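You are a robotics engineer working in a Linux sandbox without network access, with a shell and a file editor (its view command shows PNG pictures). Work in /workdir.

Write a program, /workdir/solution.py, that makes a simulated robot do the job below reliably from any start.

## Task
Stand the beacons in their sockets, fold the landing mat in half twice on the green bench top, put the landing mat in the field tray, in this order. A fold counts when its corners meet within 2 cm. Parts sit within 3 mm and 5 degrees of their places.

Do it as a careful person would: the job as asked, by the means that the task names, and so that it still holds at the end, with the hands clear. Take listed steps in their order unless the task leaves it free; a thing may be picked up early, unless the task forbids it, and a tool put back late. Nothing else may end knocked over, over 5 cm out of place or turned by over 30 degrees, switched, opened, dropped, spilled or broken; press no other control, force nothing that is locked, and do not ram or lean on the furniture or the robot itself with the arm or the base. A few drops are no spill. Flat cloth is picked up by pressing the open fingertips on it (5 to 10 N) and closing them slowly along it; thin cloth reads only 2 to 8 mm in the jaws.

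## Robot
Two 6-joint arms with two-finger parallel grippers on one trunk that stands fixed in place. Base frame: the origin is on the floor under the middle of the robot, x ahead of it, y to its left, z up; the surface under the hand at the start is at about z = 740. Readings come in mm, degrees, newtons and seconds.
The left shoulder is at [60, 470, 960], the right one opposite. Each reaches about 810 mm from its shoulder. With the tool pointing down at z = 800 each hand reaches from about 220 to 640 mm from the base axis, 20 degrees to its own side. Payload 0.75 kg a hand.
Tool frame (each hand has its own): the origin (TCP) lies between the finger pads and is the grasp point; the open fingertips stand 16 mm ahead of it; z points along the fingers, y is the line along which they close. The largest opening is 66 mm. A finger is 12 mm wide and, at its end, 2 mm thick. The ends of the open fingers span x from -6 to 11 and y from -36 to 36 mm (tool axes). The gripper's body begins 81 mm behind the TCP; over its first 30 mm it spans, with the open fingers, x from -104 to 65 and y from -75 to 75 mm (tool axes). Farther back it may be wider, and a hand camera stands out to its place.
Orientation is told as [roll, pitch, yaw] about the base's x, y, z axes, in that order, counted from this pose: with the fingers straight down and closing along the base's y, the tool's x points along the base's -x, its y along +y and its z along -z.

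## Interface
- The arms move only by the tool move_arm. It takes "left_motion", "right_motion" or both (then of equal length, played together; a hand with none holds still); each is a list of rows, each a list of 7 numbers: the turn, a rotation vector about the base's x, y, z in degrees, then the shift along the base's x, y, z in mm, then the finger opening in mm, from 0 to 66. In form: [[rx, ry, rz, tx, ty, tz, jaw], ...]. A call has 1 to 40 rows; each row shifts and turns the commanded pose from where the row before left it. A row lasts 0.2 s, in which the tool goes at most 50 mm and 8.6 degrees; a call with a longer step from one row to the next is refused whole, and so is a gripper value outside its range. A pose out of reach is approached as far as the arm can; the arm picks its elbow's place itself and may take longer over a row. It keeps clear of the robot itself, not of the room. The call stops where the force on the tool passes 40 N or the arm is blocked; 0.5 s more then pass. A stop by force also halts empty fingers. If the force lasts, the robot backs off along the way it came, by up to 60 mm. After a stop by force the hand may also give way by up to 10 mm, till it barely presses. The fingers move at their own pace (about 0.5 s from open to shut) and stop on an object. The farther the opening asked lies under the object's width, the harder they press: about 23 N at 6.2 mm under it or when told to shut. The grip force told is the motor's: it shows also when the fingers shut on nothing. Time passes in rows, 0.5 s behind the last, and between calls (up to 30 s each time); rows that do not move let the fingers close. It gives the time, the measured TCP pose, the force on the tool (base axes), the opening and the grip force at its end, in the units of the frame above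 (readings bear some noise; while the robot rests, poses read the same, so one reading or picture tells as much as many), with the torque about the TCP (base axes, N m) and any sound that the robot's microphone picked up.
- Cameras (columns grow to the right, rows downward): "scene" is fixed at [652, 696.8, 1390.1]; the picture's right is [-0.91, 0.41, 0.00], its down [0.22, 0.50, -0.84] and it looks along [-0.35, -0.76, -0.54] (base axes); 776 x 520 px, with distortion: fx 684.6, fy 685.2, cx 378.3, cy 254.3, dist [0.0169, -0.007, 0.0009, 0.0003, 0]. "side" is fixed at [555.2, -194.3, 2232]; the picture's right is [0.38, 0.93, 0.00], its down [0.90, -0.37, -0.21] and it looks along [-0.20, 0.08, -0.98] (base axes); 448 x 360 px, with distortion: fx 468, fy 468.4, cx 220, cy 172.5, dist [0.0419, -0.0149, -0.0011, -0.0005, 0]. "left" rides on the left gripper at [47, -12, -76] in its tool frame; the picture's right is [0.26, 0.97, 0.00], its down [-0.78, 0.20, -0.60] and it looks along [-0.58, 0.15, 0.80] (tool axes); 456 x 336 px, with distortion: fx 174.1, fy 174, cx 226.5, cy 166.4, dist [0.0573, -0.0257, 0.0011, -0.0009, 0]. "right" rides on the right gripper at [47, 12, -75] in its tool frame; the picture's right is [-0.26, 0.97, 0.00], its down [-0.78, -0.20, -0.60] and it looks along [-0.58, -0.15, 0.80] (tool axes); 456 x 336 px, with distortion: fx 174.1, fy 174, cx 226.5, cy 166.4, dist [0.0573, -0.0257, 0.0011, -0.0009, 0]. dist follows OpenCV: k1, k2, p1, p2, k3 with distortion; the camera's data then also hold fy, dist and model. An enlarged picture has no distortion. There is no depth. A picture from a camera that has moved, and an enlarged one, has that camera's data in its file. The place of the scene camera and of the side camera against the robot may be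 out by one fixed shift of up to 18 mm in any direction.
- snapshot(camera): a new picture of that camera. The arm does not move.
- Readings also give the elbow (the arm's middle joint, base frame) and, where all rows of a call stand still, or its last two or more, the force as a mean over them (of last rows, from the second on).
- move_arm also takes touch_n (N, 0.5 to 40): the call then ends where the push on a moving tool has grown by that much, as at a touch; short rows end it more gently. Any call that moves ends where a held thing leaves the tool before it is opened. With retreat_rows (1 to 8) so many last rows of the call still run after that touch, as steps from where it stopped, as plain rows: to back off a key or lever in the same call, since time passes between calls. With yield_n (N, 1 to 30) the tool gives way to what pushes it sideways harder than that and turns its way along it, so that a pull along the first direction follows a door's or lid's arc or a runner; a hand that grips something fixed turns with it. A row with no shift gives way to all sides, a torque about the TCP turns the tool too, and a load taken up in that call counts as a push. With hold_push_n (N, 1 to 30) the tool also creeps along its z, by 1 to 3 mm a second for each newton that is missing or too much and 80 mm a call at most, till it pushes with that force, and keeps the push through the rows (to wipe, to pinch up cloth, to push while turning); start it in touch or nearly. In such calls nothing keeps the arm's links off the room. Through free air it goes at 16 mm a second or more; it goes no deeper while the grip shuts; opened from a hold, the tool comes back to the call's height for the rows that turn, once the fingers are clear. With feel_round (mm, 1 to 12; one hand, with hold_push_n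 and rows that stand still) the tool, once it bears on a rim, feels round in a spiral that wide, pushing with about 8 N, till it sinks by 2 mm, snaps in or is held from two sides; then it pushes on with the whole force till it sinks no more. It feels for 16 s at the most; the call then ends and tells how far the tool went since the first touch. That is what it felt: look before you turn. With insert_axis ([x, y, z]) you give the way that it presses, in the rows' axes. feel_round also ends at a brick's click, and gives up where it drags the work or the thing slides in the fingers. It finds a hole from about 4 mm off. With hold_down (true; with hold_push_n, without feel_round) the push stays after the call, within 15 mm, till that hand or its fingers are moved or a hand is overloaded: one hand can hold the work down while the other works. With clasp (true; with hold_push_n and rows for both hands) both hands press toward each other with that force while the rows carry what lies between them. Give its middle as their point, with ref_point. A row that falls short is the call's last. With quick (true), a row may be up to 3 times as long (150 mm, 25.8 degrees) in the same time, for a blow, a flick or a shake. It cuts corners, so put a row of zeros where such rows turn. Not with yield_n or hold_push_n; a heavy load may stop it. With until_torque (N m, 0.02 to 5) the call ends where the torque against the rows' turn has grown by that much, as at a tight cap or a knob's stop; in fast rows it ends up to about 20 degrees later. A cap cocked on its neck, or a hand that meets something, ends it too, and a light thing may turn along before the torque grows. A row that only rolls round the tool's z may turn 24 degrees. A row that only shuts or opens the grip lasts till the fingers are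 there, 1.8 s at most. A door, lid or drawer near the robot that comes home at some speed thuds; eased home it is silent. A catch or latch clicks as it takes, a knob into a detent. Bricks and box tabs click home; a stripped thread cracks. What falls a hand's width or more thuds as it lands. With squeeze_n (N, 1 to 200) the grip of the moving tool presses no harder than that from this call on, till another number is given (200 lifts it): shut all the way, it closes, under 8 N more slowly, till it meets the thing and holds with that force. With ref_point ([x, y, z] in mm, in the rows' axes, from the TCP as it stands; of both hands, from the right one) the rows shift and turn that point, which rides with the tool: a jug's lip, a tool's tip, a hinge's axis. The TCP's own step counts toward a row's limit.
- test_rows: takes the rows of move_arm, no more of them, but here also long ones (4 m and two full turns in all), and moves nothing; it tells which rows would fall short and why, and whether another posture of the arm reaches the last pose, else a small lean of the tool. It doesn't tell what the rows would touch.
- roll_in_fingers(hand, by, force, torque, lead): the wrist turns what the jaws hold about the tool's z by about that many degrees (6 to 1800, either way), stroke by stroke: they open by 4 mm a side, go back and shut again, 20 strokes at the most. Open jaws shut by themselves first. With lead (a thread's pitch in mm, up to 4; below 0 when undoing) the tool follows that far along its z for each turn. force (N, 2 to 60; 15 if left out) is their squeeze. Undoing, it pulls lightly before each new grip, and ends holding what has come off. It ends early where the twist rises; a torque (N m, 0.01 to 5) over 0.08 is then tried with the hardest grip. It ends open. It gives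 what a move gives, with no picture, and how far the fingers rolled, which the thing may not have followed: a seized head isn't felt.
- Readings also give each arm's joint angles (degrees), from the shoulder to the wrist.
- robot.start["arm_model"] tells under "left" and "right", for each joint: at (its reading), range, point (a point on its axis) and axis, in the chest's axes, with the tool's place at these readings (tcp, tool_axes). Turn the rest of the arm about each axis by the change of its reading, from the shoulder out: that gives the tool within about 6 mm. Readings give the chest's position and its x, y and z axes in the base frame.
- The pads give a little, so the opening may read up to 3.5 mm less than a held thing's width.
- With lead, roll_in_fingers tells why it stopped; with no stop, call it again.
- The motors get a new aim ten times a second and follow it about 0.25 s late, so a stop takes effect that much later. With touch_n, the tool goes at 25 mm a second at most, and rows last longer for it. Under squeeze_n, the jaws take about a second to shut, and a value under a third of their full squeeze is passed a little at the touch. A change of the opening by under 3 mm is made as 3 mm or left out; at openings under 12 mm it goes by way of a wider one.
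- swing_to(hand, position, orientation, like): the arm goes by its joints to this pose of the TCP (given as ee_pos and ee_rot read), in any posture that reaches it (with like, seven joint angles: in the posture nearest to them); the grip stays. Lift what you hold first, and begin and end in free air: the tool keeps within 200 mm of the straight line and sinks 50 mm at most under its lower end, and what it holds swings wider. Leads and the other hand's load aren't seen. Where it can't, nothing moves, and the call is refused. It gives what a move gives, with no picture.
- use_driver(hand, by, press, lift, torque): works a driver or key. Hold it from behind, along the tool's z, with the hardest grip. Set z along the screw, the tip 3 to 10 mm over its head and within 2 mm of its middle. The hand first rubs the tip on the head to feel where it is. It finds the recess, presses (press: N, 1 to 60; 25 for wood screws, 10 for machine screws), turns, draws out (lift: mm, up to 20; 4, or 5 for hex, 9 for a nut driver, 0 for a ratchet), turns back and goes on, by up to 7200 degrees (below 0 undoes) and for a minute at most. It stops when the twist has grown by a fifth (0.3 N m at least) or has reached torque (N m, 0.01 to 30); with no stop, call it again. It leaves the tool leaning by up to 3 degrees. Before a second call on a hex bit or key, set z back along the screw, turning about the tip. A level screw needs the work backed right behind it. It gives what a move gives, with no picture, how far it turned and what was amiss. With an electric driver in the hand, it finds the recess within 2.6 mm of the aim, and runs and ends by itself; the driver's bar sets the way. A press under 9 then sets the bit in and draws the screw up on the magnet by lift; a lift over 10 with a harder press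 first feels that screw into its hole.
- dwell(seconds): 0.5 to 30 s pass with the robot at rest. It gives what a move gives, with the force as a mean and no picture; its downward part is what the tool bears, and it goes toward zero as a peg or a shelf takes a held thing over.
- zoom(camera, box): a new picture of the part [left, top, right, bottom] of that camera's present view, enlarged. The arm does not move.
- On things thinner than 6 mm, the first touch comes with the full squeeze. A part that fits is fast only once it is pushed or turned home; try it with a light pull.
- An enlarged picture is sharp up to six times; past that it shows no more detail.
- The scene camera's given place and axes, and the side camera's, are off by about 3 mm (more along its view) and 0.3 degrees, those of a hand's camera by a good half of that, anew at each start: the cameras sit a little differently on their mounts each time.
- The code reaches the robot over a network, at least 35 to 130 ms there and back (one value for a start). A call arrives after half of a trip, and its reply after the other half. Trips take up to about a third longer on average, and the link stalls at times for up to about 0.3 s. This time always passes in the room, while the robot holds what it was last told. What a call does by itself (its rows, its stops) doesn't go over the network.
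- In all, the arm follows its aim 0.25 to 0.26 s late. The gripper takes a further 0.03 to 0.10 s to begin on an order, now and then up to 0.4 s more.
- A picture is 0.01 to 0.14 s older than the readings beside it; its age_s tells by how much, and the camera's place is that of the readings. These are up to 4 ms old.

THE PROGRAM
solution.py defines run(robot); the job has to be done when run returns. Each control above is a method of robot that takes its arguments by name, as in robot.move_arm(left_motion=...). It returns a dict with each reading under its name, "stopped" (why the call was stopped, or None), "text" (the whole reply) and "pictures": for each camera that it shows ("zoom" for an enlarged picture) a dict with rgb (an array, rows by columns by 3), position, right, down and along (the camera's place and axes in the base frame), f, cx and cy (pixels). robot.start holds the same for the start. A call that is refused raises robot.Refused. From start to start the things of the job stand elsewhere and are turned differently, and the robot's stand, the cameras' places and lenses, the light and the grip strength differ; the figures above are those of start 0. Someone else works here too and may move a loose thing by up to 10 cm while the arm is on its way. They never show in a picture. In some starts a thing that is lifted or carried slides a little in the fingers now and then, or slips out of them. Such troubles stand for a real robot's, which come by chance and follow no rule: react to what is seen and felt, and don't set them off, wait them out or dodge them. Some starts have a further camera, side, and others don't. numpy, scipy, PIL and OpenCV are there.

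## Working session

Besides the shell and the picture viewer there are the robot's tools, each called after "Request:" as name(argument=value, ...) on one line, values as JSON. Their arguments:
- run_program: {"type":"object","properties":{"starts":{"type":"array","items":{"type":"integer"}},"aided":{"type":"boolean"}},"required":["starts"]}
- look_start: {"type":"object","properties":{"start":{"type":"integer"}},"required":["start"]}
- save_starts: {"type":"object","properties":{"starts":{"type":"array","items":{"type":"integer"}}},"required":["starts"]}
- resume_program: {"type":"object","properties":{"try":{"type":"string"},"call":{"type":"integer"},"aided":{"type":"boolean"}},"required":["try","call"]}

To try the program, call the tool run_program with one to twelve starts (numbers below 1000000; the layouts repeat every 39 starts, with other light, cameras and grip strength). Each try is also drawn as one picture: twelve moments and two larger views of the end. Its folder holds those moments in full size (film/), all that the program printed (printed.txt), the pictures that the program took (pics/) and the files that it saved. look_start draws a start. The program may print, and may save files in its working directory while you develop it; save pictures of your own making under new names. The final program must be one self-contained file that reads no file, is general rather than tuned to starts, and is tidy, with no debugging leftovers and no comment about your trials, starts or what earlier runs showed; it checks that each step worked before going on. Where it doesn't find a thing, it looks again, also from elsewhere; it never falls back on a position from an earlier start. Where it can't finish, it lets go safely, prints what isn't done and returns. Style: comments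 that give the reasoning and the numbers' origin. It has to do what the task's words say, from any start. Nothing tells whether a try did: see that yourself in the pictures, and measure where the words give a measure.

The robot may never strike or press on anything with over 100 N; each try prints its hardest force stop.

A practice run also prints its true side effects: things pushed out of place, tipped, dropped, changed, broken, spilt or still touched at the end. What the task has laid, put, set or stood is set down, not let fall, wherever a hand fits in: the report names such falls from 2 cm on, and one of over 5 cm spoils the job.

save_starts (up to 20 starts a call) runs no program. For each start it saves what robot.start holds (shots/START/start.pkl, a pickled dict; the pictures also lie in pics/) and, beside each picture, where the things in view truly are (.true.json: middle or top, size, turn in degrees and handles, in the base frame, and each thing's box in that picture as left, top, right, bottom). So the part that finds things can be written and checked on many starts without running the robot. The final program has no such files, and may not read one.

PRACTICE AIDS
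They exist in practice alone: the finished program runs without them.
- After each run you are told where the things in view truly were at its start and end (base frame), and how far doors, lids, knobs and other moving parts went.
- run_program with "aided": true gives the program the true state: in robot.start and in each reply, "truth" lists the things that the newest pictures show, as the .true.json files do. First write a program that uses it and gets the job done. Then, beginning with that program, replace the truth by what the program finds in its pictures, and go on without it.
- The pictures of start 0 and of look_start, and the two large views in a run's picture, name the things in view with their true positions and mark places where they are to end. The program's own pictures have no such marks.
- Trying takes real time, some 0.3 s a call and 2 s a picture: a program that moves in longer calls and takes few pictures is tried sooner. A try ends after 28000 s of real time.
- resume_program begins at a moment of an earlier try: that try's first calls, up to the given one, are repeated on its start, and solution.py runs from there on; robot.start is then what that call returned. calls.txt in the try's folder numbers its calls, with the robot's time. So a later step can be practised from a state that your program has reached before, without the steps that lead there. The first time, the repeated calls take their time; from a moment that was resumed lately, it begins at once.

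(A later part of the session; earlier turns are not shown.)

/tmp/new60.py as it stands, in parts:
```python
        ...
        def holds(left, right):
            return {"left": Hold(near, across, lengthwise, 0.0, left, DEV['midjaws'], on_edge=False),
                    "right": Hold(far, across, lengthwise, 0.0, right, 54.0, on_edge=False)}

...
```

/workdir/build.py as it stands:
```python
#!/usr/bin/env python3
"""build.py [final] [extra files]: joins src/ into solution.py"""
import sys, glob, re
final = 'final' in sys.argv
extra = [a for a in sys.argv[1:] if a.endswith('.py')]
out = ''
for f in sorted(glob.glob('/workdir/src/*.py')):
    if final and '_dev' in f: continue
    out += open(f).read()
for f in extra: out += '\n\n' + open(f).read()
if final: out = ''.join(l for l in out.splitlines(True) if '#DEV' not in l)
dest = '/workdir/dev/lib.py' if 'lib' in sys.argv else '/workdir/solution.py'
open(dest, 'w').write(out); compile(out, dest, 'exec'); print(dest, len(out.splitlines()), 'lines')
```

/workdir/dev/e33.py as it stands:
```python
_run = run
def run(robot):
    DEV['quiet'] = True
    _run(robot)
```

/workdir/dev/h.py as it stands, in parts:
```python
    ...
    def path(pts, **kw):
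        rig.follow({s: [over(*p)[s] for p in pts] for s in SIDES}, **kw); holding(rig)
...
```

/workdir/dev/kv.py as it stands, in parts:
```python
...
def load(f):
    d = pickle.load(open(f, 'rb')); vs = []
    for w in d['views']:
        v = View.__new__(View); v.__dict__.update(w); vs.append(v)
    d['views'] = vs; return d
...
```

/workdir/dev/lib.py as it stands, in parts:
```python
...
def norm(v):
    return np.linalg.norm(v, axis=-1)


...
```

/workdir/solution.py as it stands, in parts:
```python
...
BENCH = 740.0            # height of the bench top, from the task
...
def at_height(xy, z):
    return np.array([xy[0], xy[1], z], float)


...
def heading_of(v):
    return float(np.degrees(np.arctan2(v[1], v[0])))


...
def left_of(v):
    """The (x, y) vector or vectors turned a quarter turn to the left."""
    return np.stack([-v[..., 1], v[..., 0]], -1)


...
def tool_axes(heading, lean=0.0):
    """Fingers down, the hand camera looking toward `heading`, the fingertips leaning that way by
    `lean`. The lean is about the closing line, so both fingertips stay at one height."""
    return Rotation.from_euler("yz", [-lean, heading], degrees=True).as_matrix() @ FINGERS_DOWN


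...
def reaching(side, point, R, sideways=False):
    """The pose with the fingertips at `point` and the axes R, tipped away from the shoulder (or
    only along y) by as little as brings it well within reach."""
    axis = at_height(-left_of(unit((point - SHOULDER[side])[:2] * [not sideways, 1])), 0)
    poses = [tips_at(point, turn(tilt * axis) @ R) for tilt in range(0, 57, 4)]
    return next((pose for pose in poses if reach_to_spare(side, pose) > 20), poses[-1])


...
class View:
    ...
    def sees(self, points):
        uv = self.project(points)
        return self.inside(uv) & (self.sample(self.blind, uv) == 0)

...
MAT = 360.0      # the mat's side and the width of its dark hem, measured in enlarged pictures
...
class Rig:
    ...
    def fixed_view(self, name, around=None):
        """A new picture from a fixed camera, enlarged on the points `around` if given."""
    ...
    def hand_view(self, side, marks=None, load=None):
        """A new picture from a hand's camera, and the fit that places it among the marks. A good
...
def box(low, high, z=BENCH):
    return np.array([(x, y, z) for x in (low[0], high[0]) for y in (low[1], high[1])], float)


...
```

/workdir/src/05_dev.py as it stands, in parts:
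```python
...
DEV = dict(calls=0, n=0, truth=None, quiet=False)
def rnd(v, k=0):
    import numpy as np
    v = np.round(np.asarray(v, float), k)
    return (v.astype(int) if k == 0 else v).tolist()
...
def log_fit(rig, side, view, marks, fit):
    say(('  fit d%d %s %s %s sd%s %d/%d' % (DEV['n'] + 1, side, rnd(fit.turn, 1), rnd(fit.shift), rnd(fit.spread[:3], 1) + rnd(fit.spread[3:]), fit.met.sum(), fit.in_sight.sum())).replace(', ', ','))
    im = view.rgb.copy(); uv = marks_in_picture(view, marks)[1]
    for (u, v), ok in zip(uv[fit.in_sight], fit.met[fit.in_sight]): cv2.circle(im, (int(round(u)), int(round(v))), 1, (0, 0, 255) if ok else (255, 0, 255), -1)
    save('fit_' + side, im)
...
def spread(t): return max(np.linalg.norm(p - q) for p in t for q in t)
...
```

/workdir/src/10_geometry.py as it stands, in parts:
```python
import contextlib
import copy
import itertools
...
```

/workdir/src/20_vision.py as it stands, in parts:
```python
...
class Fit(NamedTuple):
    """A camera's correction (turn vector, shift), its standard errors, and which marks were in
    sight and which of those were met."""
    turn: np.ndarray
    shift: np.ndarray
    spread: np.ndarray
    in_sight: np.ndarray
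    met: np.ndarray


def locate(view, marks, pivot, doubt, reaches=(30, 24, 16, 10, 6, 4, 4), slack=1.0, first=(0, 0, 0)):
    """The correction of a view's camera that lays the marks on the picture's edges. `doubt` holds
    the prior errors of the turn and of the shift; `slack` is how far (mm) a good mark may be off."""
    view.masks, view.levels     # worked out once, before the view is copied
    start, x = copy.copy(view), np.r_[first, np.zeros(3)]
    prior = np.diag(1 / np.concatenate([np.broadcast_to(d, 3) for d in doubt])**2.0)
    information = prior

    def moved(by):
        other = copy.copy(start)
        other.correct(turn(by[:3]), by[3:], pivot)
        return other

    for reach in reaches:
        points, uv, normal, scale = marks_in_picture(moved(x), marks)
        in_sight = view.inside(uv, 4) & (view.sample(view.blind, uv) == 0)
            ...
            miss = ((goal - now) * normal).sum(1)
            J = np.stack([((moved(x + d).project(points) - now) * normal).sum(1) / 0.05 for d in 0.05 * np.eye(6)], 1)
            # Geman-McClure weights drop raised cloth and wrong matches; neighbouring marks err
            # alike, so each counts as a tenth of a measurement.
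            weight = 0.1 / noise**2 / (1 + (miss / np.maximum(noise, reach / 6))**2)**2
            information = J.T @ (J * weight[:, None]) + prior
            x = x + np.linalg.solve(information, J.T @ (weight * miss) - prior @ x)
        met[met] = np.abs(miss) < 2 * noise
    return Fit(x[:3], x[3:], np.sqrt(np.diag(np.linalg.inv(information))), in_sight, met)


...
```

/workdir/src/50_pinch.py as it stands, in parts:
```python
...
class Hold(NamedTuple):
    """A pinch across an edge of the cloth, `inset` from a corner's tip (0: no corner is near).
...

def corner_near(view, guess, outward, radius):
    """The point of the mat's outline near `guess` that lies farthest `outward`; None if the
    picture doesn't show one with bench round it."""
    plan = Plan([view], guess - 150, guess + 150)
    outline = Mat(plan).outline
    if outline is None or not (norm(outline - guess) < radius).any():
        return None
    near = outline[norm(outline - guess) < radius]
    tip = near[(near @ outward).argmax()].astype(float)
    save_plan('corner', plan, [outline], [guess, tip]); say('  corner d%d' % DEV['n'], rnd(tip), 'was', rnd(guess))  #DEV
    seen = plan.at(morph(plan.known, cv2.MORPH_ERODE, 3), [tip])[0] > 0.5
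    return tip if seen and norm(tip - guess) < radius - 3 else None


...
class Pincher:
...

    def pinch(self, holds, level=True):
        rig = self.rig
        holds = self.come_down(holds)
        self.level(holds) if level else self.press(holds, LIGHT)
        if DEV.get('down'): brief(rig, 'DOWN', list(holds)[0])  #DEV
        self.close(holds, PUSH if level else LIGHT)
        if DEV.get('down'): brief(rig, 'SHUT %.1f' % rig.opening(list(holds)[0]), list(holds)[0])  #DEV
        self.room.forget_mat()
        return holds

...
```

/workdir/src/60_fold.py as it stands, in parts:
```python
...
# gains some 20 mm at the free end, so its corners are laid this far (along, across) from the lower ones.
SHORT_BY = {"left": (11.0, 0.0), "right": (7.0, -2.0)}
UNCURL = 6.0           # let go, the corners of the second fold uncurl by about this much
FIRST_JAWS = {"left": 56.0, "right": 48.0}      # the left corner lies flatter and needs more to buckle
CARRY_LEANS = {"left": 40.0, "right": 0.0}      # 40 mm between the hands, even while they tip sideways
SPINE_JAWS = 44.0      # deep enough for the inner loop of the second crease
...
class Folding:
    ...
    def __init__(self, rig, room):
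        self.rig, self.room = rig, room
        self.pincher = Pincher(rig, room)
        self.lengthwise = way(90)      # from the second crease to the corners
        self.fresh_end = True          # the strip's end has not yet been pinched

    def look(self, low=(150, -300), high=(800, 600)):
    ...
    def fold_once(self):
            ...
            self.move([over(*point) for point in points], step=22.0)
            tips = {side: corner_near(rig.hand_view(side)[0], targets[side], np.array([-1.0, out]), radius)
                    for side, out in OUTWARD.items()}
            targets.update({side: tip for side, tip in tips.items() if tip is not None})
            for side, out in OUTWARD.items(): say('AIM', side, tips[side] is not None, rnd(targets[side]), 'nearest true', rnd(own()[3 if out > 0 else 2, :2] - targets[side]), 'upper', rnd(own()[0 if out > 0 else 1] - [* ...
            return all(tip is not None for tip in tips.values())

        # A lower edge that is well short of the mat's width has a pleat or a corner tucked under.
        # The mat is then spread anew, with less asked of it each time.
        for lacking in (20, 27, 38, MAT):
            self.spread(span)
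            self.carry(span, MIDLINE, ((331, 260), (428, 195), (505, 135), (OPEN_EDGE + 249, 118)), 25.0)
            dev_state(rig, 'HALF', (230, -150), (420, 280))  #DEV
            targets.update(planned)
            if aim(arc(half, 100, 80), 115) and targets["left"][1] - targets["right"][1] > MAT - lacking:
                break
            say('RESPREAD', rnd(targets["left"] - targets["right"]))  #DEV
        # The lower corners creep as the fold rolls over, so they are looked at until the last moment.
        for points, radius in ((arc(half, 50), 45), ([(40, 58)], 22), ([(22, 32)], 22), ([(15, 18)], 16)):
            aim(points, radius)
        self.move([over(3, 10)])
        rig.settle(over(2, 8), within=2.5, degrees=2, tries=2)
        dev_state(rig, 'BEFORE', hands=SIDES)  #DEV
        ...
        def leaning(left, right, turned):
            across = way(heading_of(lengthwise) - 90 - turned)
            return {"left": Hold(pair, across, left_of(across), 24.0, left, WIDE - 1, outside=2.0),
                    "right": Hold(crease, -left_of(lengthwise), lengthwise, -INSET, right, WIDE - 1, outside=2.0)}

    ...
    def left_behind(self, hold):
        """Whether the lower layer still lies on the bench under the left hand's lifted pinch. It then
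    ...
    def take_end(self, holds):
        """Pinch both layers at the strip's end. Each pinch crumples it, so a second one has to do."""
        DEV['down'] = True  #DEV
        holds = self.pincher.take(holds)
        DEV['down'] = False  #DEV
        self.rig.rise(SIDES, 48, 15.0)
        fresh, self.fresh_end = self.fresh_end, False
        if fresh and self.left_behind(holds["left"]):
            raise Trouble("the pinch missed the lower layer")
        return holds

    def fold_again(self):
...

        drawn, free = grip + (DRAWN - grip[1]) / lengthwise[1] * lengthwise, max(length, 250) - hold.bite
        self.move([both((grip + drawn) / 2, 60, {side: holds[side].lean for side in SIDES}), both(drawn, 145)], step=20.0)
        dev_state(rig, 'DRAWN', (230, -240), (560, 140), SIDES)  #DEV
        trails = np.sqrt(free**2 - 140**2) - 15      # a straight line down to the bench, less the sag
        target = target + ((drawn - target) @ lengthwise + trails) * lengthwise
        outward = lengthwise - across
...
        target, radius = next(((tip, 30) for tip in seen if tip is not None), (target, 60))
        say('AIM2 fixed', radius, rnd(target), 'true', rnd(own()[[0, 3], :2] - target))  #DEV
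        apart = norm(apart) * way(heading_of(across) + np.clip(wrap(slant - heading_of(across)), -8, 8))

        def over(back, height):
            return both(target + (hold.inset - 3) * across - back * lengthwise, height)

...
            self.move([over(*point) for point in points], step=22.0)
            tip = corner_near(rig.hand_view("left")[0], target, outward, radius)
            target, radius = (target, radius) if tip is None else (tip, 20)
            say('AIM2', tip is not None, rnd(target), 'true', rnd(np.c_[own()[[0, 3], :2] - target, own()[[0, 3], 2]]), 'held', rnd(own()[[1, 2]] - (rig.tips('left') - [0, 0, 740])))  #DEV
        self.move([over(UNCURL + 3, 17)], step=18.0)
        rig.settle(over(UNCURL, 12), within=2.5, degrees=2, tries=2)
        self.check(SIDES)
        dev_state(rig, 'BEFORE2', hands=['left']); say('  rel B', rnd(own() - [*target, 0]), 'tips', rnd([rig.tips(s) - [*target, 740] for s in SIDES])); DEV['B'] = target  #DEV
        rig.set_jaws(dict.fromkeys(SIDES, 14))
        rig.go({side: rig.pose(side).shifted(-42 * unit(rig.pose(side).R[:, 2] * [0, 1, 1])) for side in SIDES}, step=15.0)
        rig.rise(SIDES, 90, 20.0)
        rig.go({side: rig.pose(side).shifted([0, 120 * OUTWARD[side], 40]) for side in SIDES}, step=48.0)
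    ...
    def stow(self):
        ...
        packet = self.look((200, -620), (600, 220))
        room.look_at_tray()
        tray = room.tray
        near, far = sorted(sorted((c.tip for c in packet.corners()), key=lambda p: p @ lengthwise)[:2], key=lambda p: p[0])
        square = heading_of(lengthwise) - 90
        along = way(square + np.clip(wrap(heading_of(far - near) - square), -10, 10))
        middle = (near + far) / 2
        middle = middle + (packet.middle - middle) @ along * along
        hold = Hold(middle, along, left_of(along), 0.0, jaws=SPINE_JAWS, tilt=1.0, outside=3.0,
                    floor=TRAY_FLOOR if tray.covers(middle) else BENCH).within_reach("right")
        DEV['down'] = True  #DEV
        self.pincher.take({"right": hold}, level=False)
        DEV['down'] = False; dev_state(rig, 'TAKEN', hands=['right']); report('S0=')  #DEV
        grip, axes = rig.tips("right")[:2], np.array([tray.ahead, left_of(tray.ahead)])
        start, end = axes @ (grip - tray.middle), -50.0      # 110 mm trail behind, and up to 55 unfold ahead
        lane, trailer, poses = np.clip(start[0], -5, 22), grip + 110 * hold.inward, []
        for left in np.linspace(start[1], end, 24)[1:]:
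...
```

View /workdir/view/a.png

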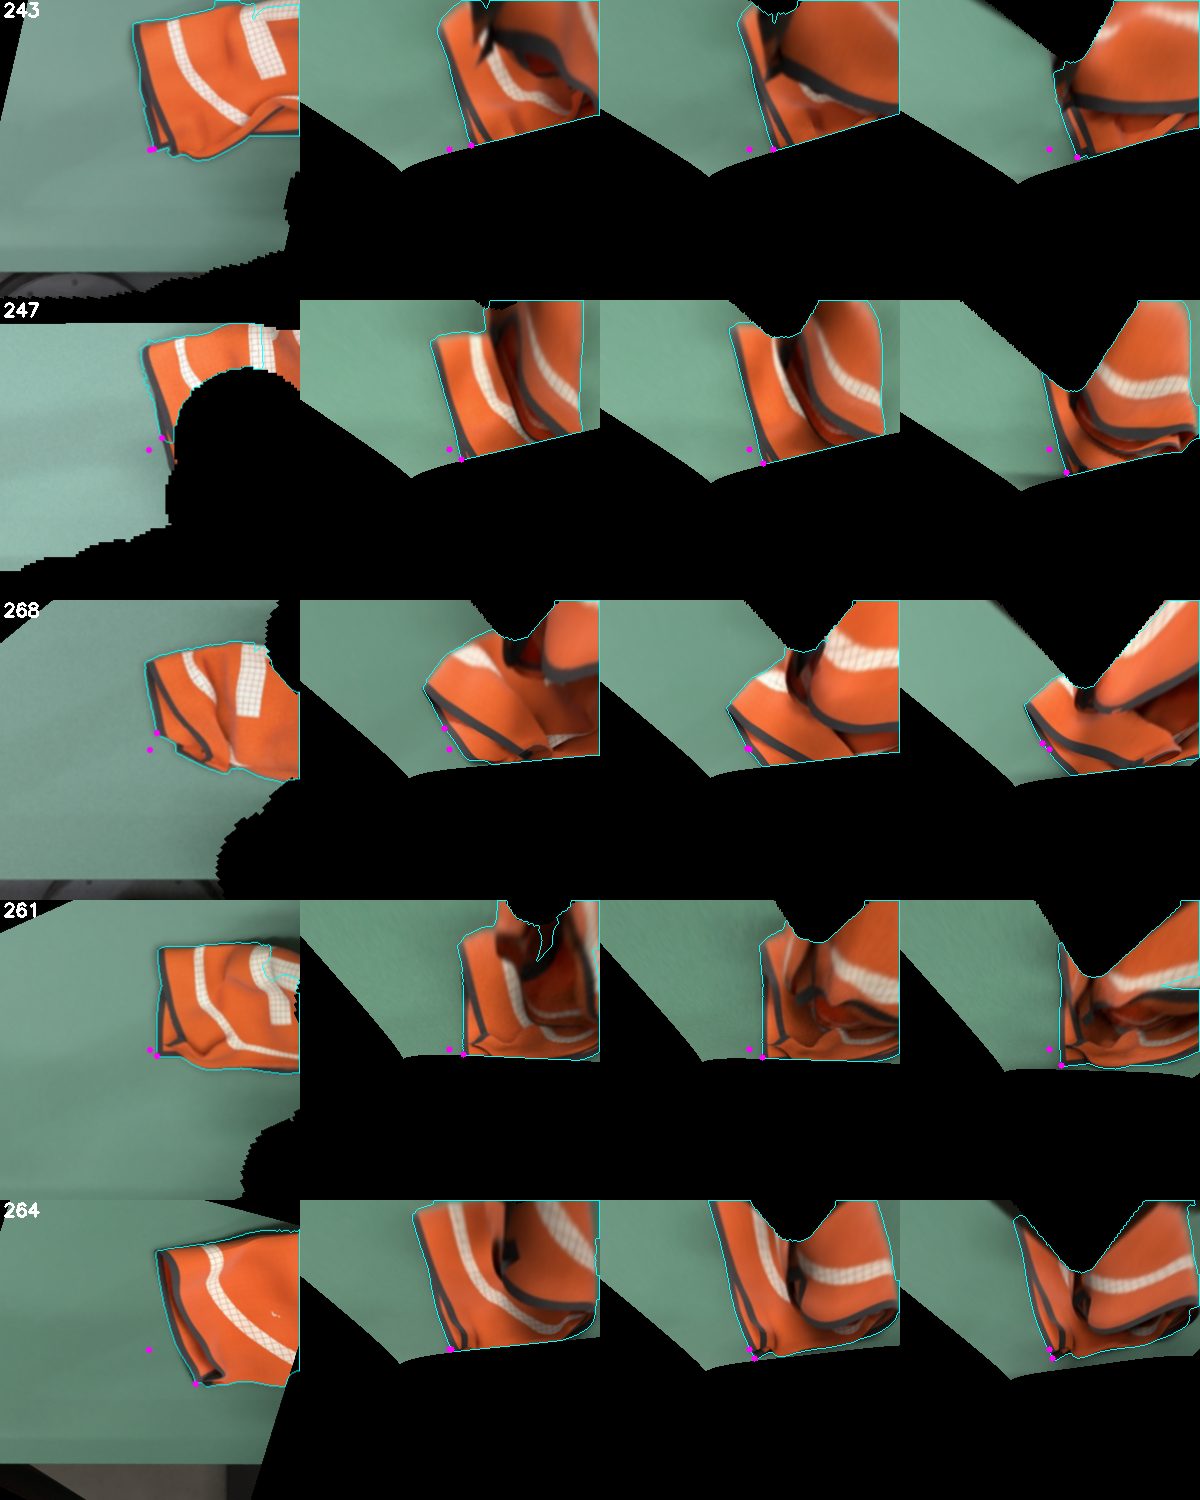

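```bash
cd /workdir; cat > dev/t8.py <<'E'
import glob,re,numpy as np
rows=[]
for r in ('042','043','044','045','050','051'):
    for d in sorted(glob.glob('/workdir/runs/%s_start*' % r)):
        L=open(d+'/log.txt').read().splitlines()
        g=lambda k:[l for l in L if l.startswith(k)]
        if not g('F2=') or not g('FOLD1') or len(g('F2 holds'))>1: continue
        e=[np.array(eval(x)) for x in re.findall(r'\[.*?\]',g('FOLD1')[-1])]
        arr=lambda l:np.array(eval(re.search(r'\[\[.*?\]\]',l).group(0)))
        B=arr(g('  rel B')[-1]); B0=arr(g('  rel B')[-2]); ok=g('AIM2')[-1].startswith('AIM2 True')
        end=arr(g('IN=')[-1]) if g('IN=') else None
        rows.append((r,d[-3:],e[0],e[1],B,ok,len(g('RESPREAD')),end,arr(g('L2=')[-1]) if g('L2=') else None))
def st(n,a): a=np.array(a,float); print(n,len(a),'median',np.median(a,0).round(1),'mad',(1.48*np.median(abs(a-np.median(a,0)),0)).round(1))
good=[x for x in rows if np.linalg.norm(x[4][2,:2]-x[4][1,:2])<45]
for name,sel in (('old',[x for x in good if x[0]!='051']),('050',[x for x in good if x[0]=='050']),('051',[x for x in good if x[0]=='051'])):
    print('--',name)
    st('F1 c0-c3',[x[2][:2] for x in sel]); st('F1 c1-c2',[x[3][:2] for x in sel])
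    st('F2 c0-c3',[x[4][0,:2]-x[4][3,:2] for x in sel]); st('F2 c1-c2',[x[4][1,:2]-x[4][2,:2] for x in sel])
    st('F2 up-low (aimed)',[x[4][1:3,:2].mean(0)-x[4][[0,3],:2].mean(0) for x in sel if x[5]])
    for k,n in ((7,'IN'),(8,'L2')):
        e=[x[k][:,:2] for x in sel if x[k] is not None and x[5]]
        if e: print(n,len(e),np.median(e,0).round(0).tolist())
for n,i,a,b in (('c0-c3',2,0,3),('c1-c2',3,1,2)):
    for ax in (0,1):
        X=np.array([x[i][ax] for x in good]); Y=np.array([x[4][a,ax]-x[4][b,ax] for x in good]); m=abs(X-np.median(X))<22
        p=np.polyfit(X[m],Y[m],1); print(n,'xy'[ax],'slope %.2f at0 %.1f r %.2f'%(p[0],p[1],np.corrcoef(X[m],Y[m])[0,1]))
E
python3 dev/t8.py
```

```text
-- old
F1 c0-c3 32 median [-1. -8.] mad [8.9 5.9]
F1 c1-c2 32 median [3. 2.] mad [7.4 8.9]
F2 c0-c3 32 median [0.  5.5] mad [16.3 13.3]
F2 c1-c2 32 median [6.5 7. ] mad [6.7 9.6]
F2 up-low (aimed) 32 median [ 7.8 -2.2] mad [10.4 13.7]
IN 31 [[4.0, 7.0], [0.0, 4.0], [-7.0, -10.0], [4.0, -3.0]]
L2 22 [[-1.0, 6.0], [-2.0, 3.0], [-6.0, -4.0], [8.0, -1.0]]
-- 050
F1 c0-c3 6 median [-0.5 -9. ] mad [5.2 5.9]
F1 c1-c2 6 median [-2.  1.] mad [10.4 11.1]
F2 c0-c3 6 median [-7.  -2.5] mad [10.4  8.9]
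F2 c1-c2 6 median [5.5 0.5] mad [8.1 2.2]
F2 up-low (aimed) 6 median [14.8 -8.2] mad [ 7.8 10.7]
IN 5 [[1.0, 4.0], [3.0, 1.0], [-7.0, -4.0], [3.0, -5.0]]
L2 5 [[3.0, 6.0], [-2.0, -3.0], [-8.0, -1.0], [9.0, 0.0]]
-- 051
F1 c0-c3 7 median [ 4. -8.] mad [4.4 7.4]
F1 c1-c2 7 median [12. 12.] mad [4.4 3. ]
F2 c0-c3 7 median [5. 7.] mad [ 7.4 13.3]
F2 c1-c2 7 median [11. 19.] mad [17.8  3. ]
F2 up-low (aimed) 6 median [8.8 7. ] mad [10.7 15.2]
IN 5 [[-2.0, 3.0], [5.0, 8.0], [-10.0, -9.0], [6.0, -2.0]]
L2 5 [[-4.0, 4.0], [3.0, 8.0], [-9.0, -5.0], [8.0, -5.0]]
c0-c3 x slope 1.38 at0 0.4 r 0.67
c0-c3 y slope 0.85 at0 9.7 r 0.46
c1-c2 x slope 0.81 at0 4.3 r 0.55
c1-c2 y slope 0.52 at0 7.1 r 0.31
```

```bash
cd /workdir && python3 - <<'E'
def sub(path, a, b):
    s = open(path).read(); assert s.count(a) == 1, (s.count(a), path, a[:60]); open(path, 'w').write(s.replace(a, b))
P = 'src/50_pinch.py'; F = 'src/60_fold.py'
sub(P, '''def corner_near(view, guess, outward, radius):
    """The point of the mat's outline near `guess` that lies farthest `outward`; None if the
    picture doesn't show one with bench round it."""''', '''def corner_near(view, guess, outward, radius, whole=True):
    """The point of the mat's outline near `guess` that lies farthest `outward`; None if the
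    picture doesn't show one. A `whole` corner has bench all round it."""''')
sub(P, 'return tip if seen and norm(tip - guess) < radius - 3 else None', 'return tip if (seen or not whole) and norm(tip - guess) < radius - 3 else None')
sub(F, '"right": (7.0, -2.0)}', '"right": (7.0, -6.0)}')
sub(F, 'CARRY_LEANS = {"left": 40.0, "right": 0.0}      # 40 mm between the hands, even while they tip sideways',
       'CARRY_LEANS = {"left": 35.0, "right": -2.0}     # over 30 mm between the hands, which also tip sideways')
sub(F, '''        # The mat is then spread anew, with less asked of it each time.
        for lacking in (20, 27, 38, MAT):
''', '''        # The mat is then spread anew, but only once: hanging by two pinches, it slowly curls up.
        for _ in range(2):
''')
sub(F, '> MAT - lacking:', '> MAT - 50:')
sub(F, '''        self.fresh_end = True          # the strip's end has not yet been pinched
''', '''        self.end_pinches = 0           # how often the strip's end has been taken up
''')
sub(F, '''        fresh, self.fresh_end = self.fresh_end, False
        if fresh and self.left_behind(holds["left"]):
''', '''        self.end_pinches += 1
        if self.end_pinches == 1 and self.left_behind(holds["left"]):
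''')
sub(F, '''        hold = Hold(middle, along, left_of(along), 0.0, jaws=SPINE_JAWS, tilt=1.0''', '''        jaws = SPINE_JAWS + 14 * (self.end_pinches > 1)      # pleated twice, the inner layer is the shorter
        hold = Hold(middle, along, left_of(along), 0.0, jaws=jaws, tilt=1.0''')
sub(F, '''        target, radius = next(((tip, 30) for tip in seen if tip is not None), (target, 60))
''', '''        target, radius = next(((tip, 45) for tip in seen if tip is not None), (target, 60))
        target = target - 15 * lengthwise      # it creeps about this far as the fold rolls over
''')
sub(F, '''            tip = corner_near(rig.hand_view("left")[0], target, outward, radius)
            target, radius = (target, radius) if tip is None else (tip, 20)
''', '''            view = rig.hand_view("left")[0]
            tip = corner_near(view, target, outward, radius, whole=False)
            if tip is not None:      # where the picture ends short of the corner, the mat's edge still tells how far to go
                cut_off = not view.sees(at_height(tip - 4 * across, BENCH)[None])[0]
                target, radius = tip + cut_off * min(0.0, (target - tip) @ across) * across, 28
''')
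E
./build.py dev/e33.py && timeout 250 python3 dev/mock.py 2>&1 | tail -4; grep -E "^(AIM2|RESPREAD|GAVE)" /tmp/mock/log.txt | cut -c1-120; ./build.py final && timeout 250 python3 dev/mock.py 2>&1 | tail -3
python3 - <<'E'
import ast,re
s=open('/workdir/solution.py').read(); t=ast.parse(s)
names=set()
for n in ast.walk(t):
    if isinstance(n,(ast.FunctionDef,ast.ClassDef)): names.add(n.name)
for n in t.body:
    if isinstance(n,ast.Assign):
        for x in ast.walk(n.targets[0]):
            if isinstance(x,ast.Name): names.add(x.id)
print('unused',[n for n in names if len(re.findall(r'\b'+n+r'\b',s))<2])
for n in ast.walk(t):
    if isinstance(n,ast.FunctionDef):
        st={x.id for x in ast.walk(n) if isinstance(x,ast.Name) and isinstance(x.ctx,ast.Store)}; ld={x.id for x in ast.walk(n) if isinstance(x,ast.Name) and isinstance(x.ctx,ast.Load)}
        if st-ld-{'_'}: print(n.name, st-ld-{'_'})
attrs=set(re.findall(r'self\.(\w+)',s)); print('attrs once',[a for a in attrs if len(re.findall(r'\.'+a+r'\b',s))<2 and 'def '+a not in s])
print([l for l in s.splitlines() if re.search(r'DEV|say\(|truth|rnd\(|log_(move|fit|truth|dome)|save',l)])
print(max(map(len,s.splitlines())))
E
grep -n "\.port\|starboard\|\.whole\|\.spread\b\|HEM\b" solution.py
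```

```text
/workdir/solution.py 1923 lines
Trying again: the pinch missed the lower layer
The beacons stand in their sockets, and the mat lies folded twice in the tray.
Its top layer hides the others, so how closely all four corners meet is not measured.
AIM2 fixed 45 [320, 39] true [[-2, 15], [-2, 15]]
AIM2 True [319, 54] true [[-1, 0, 0], [-1, 0, 0]] held [[-23, -161, -96], [-23, -161, -96]]
AIM2 True [319, 54] true [[-1, 0, 0], [-1, 0, 0]] held [[-22, -192, -58], [-22, -192, -58]]
AIM2 True [319, 54] true [[-1, 0, 0], [-1, 0, 0]] held [[-22, -208, -32], [-22, -208, -32]]
/workdir/solution.py 1763 lines
Trying again: the pinch missed the lower layer
The beacons stand in their sockets, and the mat lies folded twice in the tray.
Its top layer hides the others, so how closely all four corners meet is not measured.
unused []
pinch {'rig'}
attrs once ['port', 'tilt', 'starboard', 'whole']
[]
133
608:HEM = 8.0
616:    starboard: np.ndarray
620:        return unit(self.port + self.starboard)
635:        hem = morph(cloth, cv2.MORPH_DILATE, int(1.5 * HEM) + 2) & ~plan.masks[GREEN] & ~plan.masks[AMBER] & plan.known
644:        self.whole = not (morph(self.mask, cv2.MORPH_DILATE, 4) & ~plan.known).any()
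1538:            self.spread(span)
```

```bash
cd /workdir && python3 - <<'E'
def sub(path, a, b):
    s = open(path).read(); assert s.count(a) == 1, (s.count(a), path, a[:60]); open(path, 'w').write(s.replace(a, b))
sub('src/50_pinch.py', '''    def pinch(self, holds, level=True):
        rig = self.rig
''', '''    def pinch(self, holds, level=True):
        rig = self.rig  #DEV
''')
sub('src/25_mat.py', '''& ~plan.known).any()
''', '''& ~plan.known).any()  #DEV
''')
V = 'src/20_vision.py'
sub(V, '''    """A camera's correction (turn vector, shift), its standard errors, and which marks were in
    sight and which of those were met."""''', '''    """A camera's correction (turn vector, shift), which marks were in sight and which of those were met."""''')
sub(V, '    spread: np.ndarray\n', '')
sub(V, '    information = prior\n', '')
sub(V, 'np.sqrt(np.diag(np.linalg.inv(information))), ', '')
sub('src/05_dev.py', "rnd(fit.spread[:3], 1) + rnd(fit.spread[3:])", "''")
sub('src/10_geometry.py', 'import contextlib\n', '''"""Stands the beacons in their sockets, folds the landing mat twice and lays it in the field tray.

The arms' readings are off by more than a socket's play, so everything is placed by sight: the
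fixed cameras map the bench, and each hand's camera finds its own place on that map before the
hand goes to work. The mat is handled with both hands and by its edges.
"""
import contextlib
''')
E
grep -n "fit.spread\|Fit(" src/*.py; ./build.py final; python3 - <<'E'
import glob,os,pickle
a=[(int(os.path.basename(d)), 'side' in pickle.load(open(d+'/start.pkl','rb'))['pictures']) for d in glob.glob('/workdir/shots/*') if os.path.exists(d+'/start.pkl')]
print(len(a),'without side:',[n for n,s in a if not s])
print([d[-12:] for d in glob.glob('/workdir/runs/05[01]_*') if not glob.glob(d+'/*fit_scene*')])
E
timeout 200 python3 dev/mock.py | tail -2; awk 'length>125' solution.py; sed -n '/steps 2 and 3/,$p' solution.py | sed -n '125,300p'
```

```text
src/20_vision.py:178:class Fit(NamedTuple):
src/20_vision.py:221:    return Fit(x[:3], x[3:], in_sight, met)
/workdir/solution.py 1764 lines
60 without side: []
[]
The beacons stand in their sockets, and the mat lies folded twice in the tray.
Its top layer hides the others, so how closely all four corners meet is not measured.
        holds = max((leaning(*angles) for angles in sorted(choices, key=lambda a: norm(np.array(a) * [1, 1, 2]))), key=margin)
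        seen = (corner_near(rig.fixed_view(name, box(target - 130, target + 130)), target, outward, 100) for name in rig.fixed)
            poses.append({"right": reaching("right", at_height(point, BENCH + height), tool_axes(heading_of(trailer - point) - 90))})

    def spread(self, span):
        """Hang the mat up, far out, and draw it toward the robot so that it lands edge first and
        its own weight irons the far edge. Then hang it up near the robot, and brush that edge over
        the bench the other way, since a corner that curls forward would be tucked under."""
        rig = self.rig
        self.move([{side: rig.pose(side).shifted([30, 0, 130]) for side in SIDES}], step=30.0)
        self.move([self.abreast(span - 20, 60, 420, 290), self.abreast(span - 10, 10, 490, 365),
                   self.abreast(span, 10, 590, 355)], step=30.0)
        rig.hold_still(SIDES, 5)
        self.carry(span, 10, ((487, 275), (390, 210), (290, 125)), 25.0)
        self.move([self.abreast(span, 10, 255, 240), self.abreast(span, 0, 235, 345),
                   self.abreast(span, MIDLINE, 228, 340)], step=20.0)
        self.carry(span, MIDLINE, ((520, 268),), 25.0)
        self.carry(span, MIDLINE, ((520, 345), (300, 350), (228, 340)), 30.0)
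        rig.hold_still(SIDES, 7)

    # ---- folding

    def fold_once(self):
        """The hanging mat is laid down away from the robot, half of it, and the held edge is then
        brought back onto the other one. This way round the pinches' pleats point forward and
        stay as they are when they are let go."""
        rig = self.rig
        holds = self.take_near_edge()
        span = MAT - sum(hold.inset for hold in holds.values()) - 3
        planned = {side: np.array([OPEN_EDGE, MIDLINE + out * (MAT / 2 - 5)]) for side, out in OUTWARD.items()}
        targets = dict(planned)
        tabs = {side: hold.inset + SHORT_BY[side][0] for side, hold in holds.items()}
        half = (MAT - holds["left"].bite) / 2

        def over(back, height):
            edge = targets["left"] - targets["right"]
            along, extra = unit(edge), max(0.0, norm(edge) - sum(tabs.values()) - span - 3) / 2
            points = {side: targets[side] - out * (tabs[side] + extra) * along - (back + SHORT_BY[side][1]) * left_of(along)
                      for side, out in OUTWARD.items()}
            return {side: reaching(side, at_height(points[side], BENCH + height), tool_axes(heading_of(-out * along)))
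                    for side, out in OUTWARD.items()}

        def aim(points, radius):
            """Go on through the points and look at the lower corners; tells whether both were seen."""
            self.move([over(*point) for point in points], step=22.0)
            tips = {side: corner_near(rig.hand_view(side)[0], targets[side], np.array([-1.0, out]), radius)
                    for side, out in OUTWARD.items()}
            targets.update({side: tip for side, tip in tips.items() if tip is not None})
            return all(tip is not None for tip in tips.values())

        # A lower edge that is well short of the mat's width has a pleat or a corner tucked under.
        # The mat is then spread anew, but only once: hanging by two pinches, it slowly curls up.
        for _ in range(2):
            self.spread(span)
            self.carry(span, MIDLINE, ((331, 260), (428, 195), (505, 135), (OPEN_EDGE + 249, 118)), 25.0)
            targets.update(planned)
            if aim(arc(half, 100, 80), 115) and targets["left"][1] - targets["right"][1] > MAT - 50:
                break
        # The lower corners creep as the fold rolls over, so they are looked at until the last moment.
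        for points, radius in ((arc(half, 50), 45), ([(40, 58)], 22), ([(22, 32)], 22), ([(15, 18)], 16)):
            aim(points, radius)
        self.move([over(3, 10)])
        rig.settle(over(2, 8), within=2.5, degrees=2, tries=2)
        rig.set_jaws(dict.fromkeys(SIDES, 12))
        rig.rise(SIDES, 90, 20.0)

    @staticmethod
    def end_holds(pair, crease, lengthwise):
        """The strip is only 155 mm wide, so the hands stand one behind the other on its end and lean
        apart, by as little as leaves room between them. The left hand is at the end of its reach, and
        gains 2 mm for each degree that it turns away from its shoulder. The widest bite takes both layers."""
        def leaning(left, right, turned):
            across = way(heading_of(lengthwise) - 90 - turned)
            return {"left": Hold(pair, across, left_of(across), 24.0, left, WIDE - 1, outside=2.0),
                    "right": Hold(crease, -left_of(lengthwise), lengthwise, -INSET, right, WIDE - 1, outside=2.0)}

        def margin(holds):
            poses = {side: hold.pose() for side, hold in holds.items()}
            return min(gap_between(*poses.values()) - 6, stand_clearance(poses["left"]),
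                       *(reach_to_spare(*item) for item in poses.items()), 14)

        choices = itertools.product(range(16, 41, 4), range(0, -13, -4), range(0, 21, 5))
        holds = max((leaning(*angles) for angles in sorted(choices, key=lambda a: norm(np.array(a) * [1, 1, 2]))), key=margin)
        if margin(holds) < -20:
            raise Trouble("the folded mat's end lies out of the hands' reach")
        return holds

    def left_behind(self, hold):
        """Whether the lower layer still lies on the bench under the left hand's lifted pinch. It then
        fills 0.4 or more of a patch just outside the edge; lifted along, it fills under 0.2."""
        rig = self.rig
        under = rig.tips("left")[:2]
        plan = Plan([rig.hand_view("left")[0]], under - 80, under + 80)
        patch = [under + a * hold.along + b * hold.inward for a in range(-15, 16, 2) for b in range(-14, 5, 2)]
        return plan.at(plan.masks[ORANGE], patch).mean() > 0.28

    def take_end(self, holds):
        """Pinch both layers at the strip's end. Each pinch crumples it, so a second one has to do."""
        holds = self.pincher.take(holds)
        self.rig.rise(SIDES, 48, 15.0)
        self.end_pinches += 1
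        if self.end_pinches == 1 and self.left_behind(holds["left"]):
            raise Trouble("the pinch missed the lower layer")
        return holds

    def fold_again(self):
        """The right hand cannot reach the strip's left end, so the strip is first drawn to the right."""
        rig = self.rig
        corners = sorted((c.tip for c in self.look((200, -260), (600, 340)).corners()), key=lambda p: p[1])
        (pair, crease), (target, other) = (sorted(end, key=lambda p: p[0]) for end in (corners[:2], corners[2:]))
        self.lengthwise = lengthwise = unit(target + other - pair - crease)
        slant, length = heading_of(other - target), norm(target + other - pair - crease) / 2
        holds = self.end_holds(pair, crease, lengthwise)
        rig.go({side: hold.pose(130).shifted([0, 110 * OUTWARD[side], 0]) for side, hold in holds.items()}, step=48.0)
        holds = self.take_end(holds)
        hold, grip, across = holds["left"], rig.tips("left")[:2], -left_of(lengthwise)
        apart = 0.985 * (rig.tips("right")[:2] - grip)

        def both(point, height, leans=CARRY_LEANS):
            return {side: reaching(side, at_height(point + apart * (side == "right"), BENCH + height),
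                                   tool_axes(heading_of(holds[side].along), leans[side]), sideways=True) for side in SIDES}

        drawn, free = grip + (DRAWN - grip[1]) / lengthwise[1] * lengthwise, max(length, 250) - hold.bite
        self.move([both((grip + drawn) / 2, 60, {side: holds[side].lean for side in SIDES}), both(drawn, 145)], step=20.0)
        trails = np.sqrt(free**2 - 140**2) - 15      # a straight line down to the bench, less the sag
        target = target + ((drawn - target) @ lengthwise + trails) * lengthwise
        outward = lengthwise - across
        seen = (corner_near(rig.fixed_view(name, box(target - 130, target + 130)), target, outward, 100) for name in rig.fixed)
        target, radius = next(((tip, 45) for tip in seen if tip is not None), (target, 60))
        target = target - 15 * lengthwise      # it creeps about this far as the fold rolls over
        apart = norm(apart) * way(heading_of(across) + np.clip(wrap(slant - heading_of(across)), -8, 8))

        def over(back, height):
            return both(target + (hold.inset - 3) * across - back * lengthwise, height)

        for points in (arc(free / 2 + 5, 105, 80, 50), [(42, 58)], [(26, 32)]):
            self.move([over(*point) for point in points], step=22.0)
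            view = rig.hand_view("left")[0]
            tip = corner_near(view, target, outward, radius, whole=False)
            if tip is not None:      # where the picture ends short of the corner, the mat's edge still tells how far to go
                cut_off = not view.sees(at_height(tip - 4 * across, BENCH)[None])[0]
                target, radius = tip + cut_off * min(0.0, (target - tip) @ across) * across, 28
        self.move([over(UNCURL + 3, 17)], step=18.0)
        rig.settle(over(UNCURL, 12), within=2.5, degrees=2, tries=2)
        self.check(SIDES)
        rig.set_jaws(dict.fromkeys(SIDES, 14))
        rig.go({side: rig.pose(side).shifted(-42 * unit(rig.pose(side).R[:, 2] * [0, 1, 1])) for side in SIDES}, step=15.0)
        rig.rise(SIDES, 90, 20.0)
        rig.go({side: rig.pose(side).shifted([0, 120 * OUTWARD[side], 40]) for side in SIDES}, step=48.0)

    def line_up(self, packet):
        """Cloth gives most to shear, so the corners fan out sideways far more than lengthways. The
        fingers close across them, as one would point the tip of a brush."""
        rig, tray = self.rig, self.room.tray
        packet = self.look(packet.middle - 160, packet.middle + 160)
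        out = unit(self.lengthwise + left_of(self.lengthwise))
        reach, in_tray = packet.outline @ out, tray.covers(packet.middle)
        depth, aside, to = (25, 2, 16) if in_tray else (17, 5, 14)
        sideways = packet.outline[reach > reach.max() - depth - 9] @ left_of(out)
        middle = (reach.max() - depth) * out + ((sideways.min() + sideways.max()) / 2 + aside) * left_of(out)
        hold = Hold(middle, -out, left_of(out), 0.0, jaws=WIDE - 1, tilt=2.5,
                    floor=TRAY_FLOOR if in_tray else BENCH, on_edge=False).within_reach("right")
        self.pincher.level(self.pincher.come_down({"right": hold}))
        rows = [(np.zeros(3), np.zeros(3), jaw) for jaw in (*np.arange(hold.jaws - 5, to + 3, -5), to, to, to, to)]
        if in_tray:      # a fingertip that presses on the tray drags it along
            rig.hold_still(["right"], 5, hold_push_n=4, insert_axis=DOWN)
            rig.play({"right": [(np.zeros(3), 7 * UP, hold.jaws)]})
            rig.play({"right": rows})
        else:
            rig.play({"right": rows}, hold_push_n=4, insert_axis=DOWN)
        self.room.forget_mat()
        if not in_tray:
            rig.play({"right": [(np.zeros(3), 7 * UP, to)]})
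        rig.set_jaws({"right": 26})
        rig.rise(["right"], 80, 20.0)

    # ---- into the tray

    def stow(self):
```

```bash
cd /workdir && python3 - <<'E'
def sub(path, a, b):
    s = open(path).read(); assert s.count(a) == 1, (s.count(a), path, a[:60]); open(path, 'w').write(s.replace(a, b))
F='src/60_fold.py'
sub(F, 'but only once: hanging by two pinches, it slowly curls up.', 'but only once, since each handling may add a pleat.')
sub(F, '''        choices = itertools.product(range(16, 41, 4), range(0, -13, -4), range(0, 21, 5))
        holds = max((leaning(*angles) for angles in sorted(choices, key=lambda a: norm(np.array(a) * [1, 1, 2]))), key=margin)
''', '''        choices = sorted(itertools.product(range(16, 41, 4), range(0, -13, -4), range(0, 21, 5)),
                         key=lambda angles: norm(np.array(angles) * [1, 1, 2]))
        holds = max((leaning(*angles) for angles in choices), key=margin)      # of equals, the first
''')
sub(F, '''        seen = (corner_near(rig.fixed_view(name, box(target - 130, target + 130)), target, outward, 100) for name in rig.fixed)
''', '''        views = (rig.fixed_view(name, box(target - 130, target + 130)) for name in rig.fixed)
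        seen = (corner_near(view, target, outward, 100) for view in views)
''')
sub(F, '''            poses.append({"right": reaching("right", at_height(point, BENCH + height), tool_axes(heading_of(trailer - point) - 90))})
''', '''            R = tool_axes(heading_of(trailer - point) - 90)
            poses.append({"right": reaching("right", at_height(point, BENCH + height), R)})
''')
E
./build.py final && timeout 200 python3 dev/mock.py | tail -2; cp solution.py dev/final_052.py
```

```text
/workdir/solution.py 1767 lines
The beacons stand in their sockets, and the mat lies folded twice in the tray.
Its top layer hides the others, so how closely all four corners meet is not measured.
```

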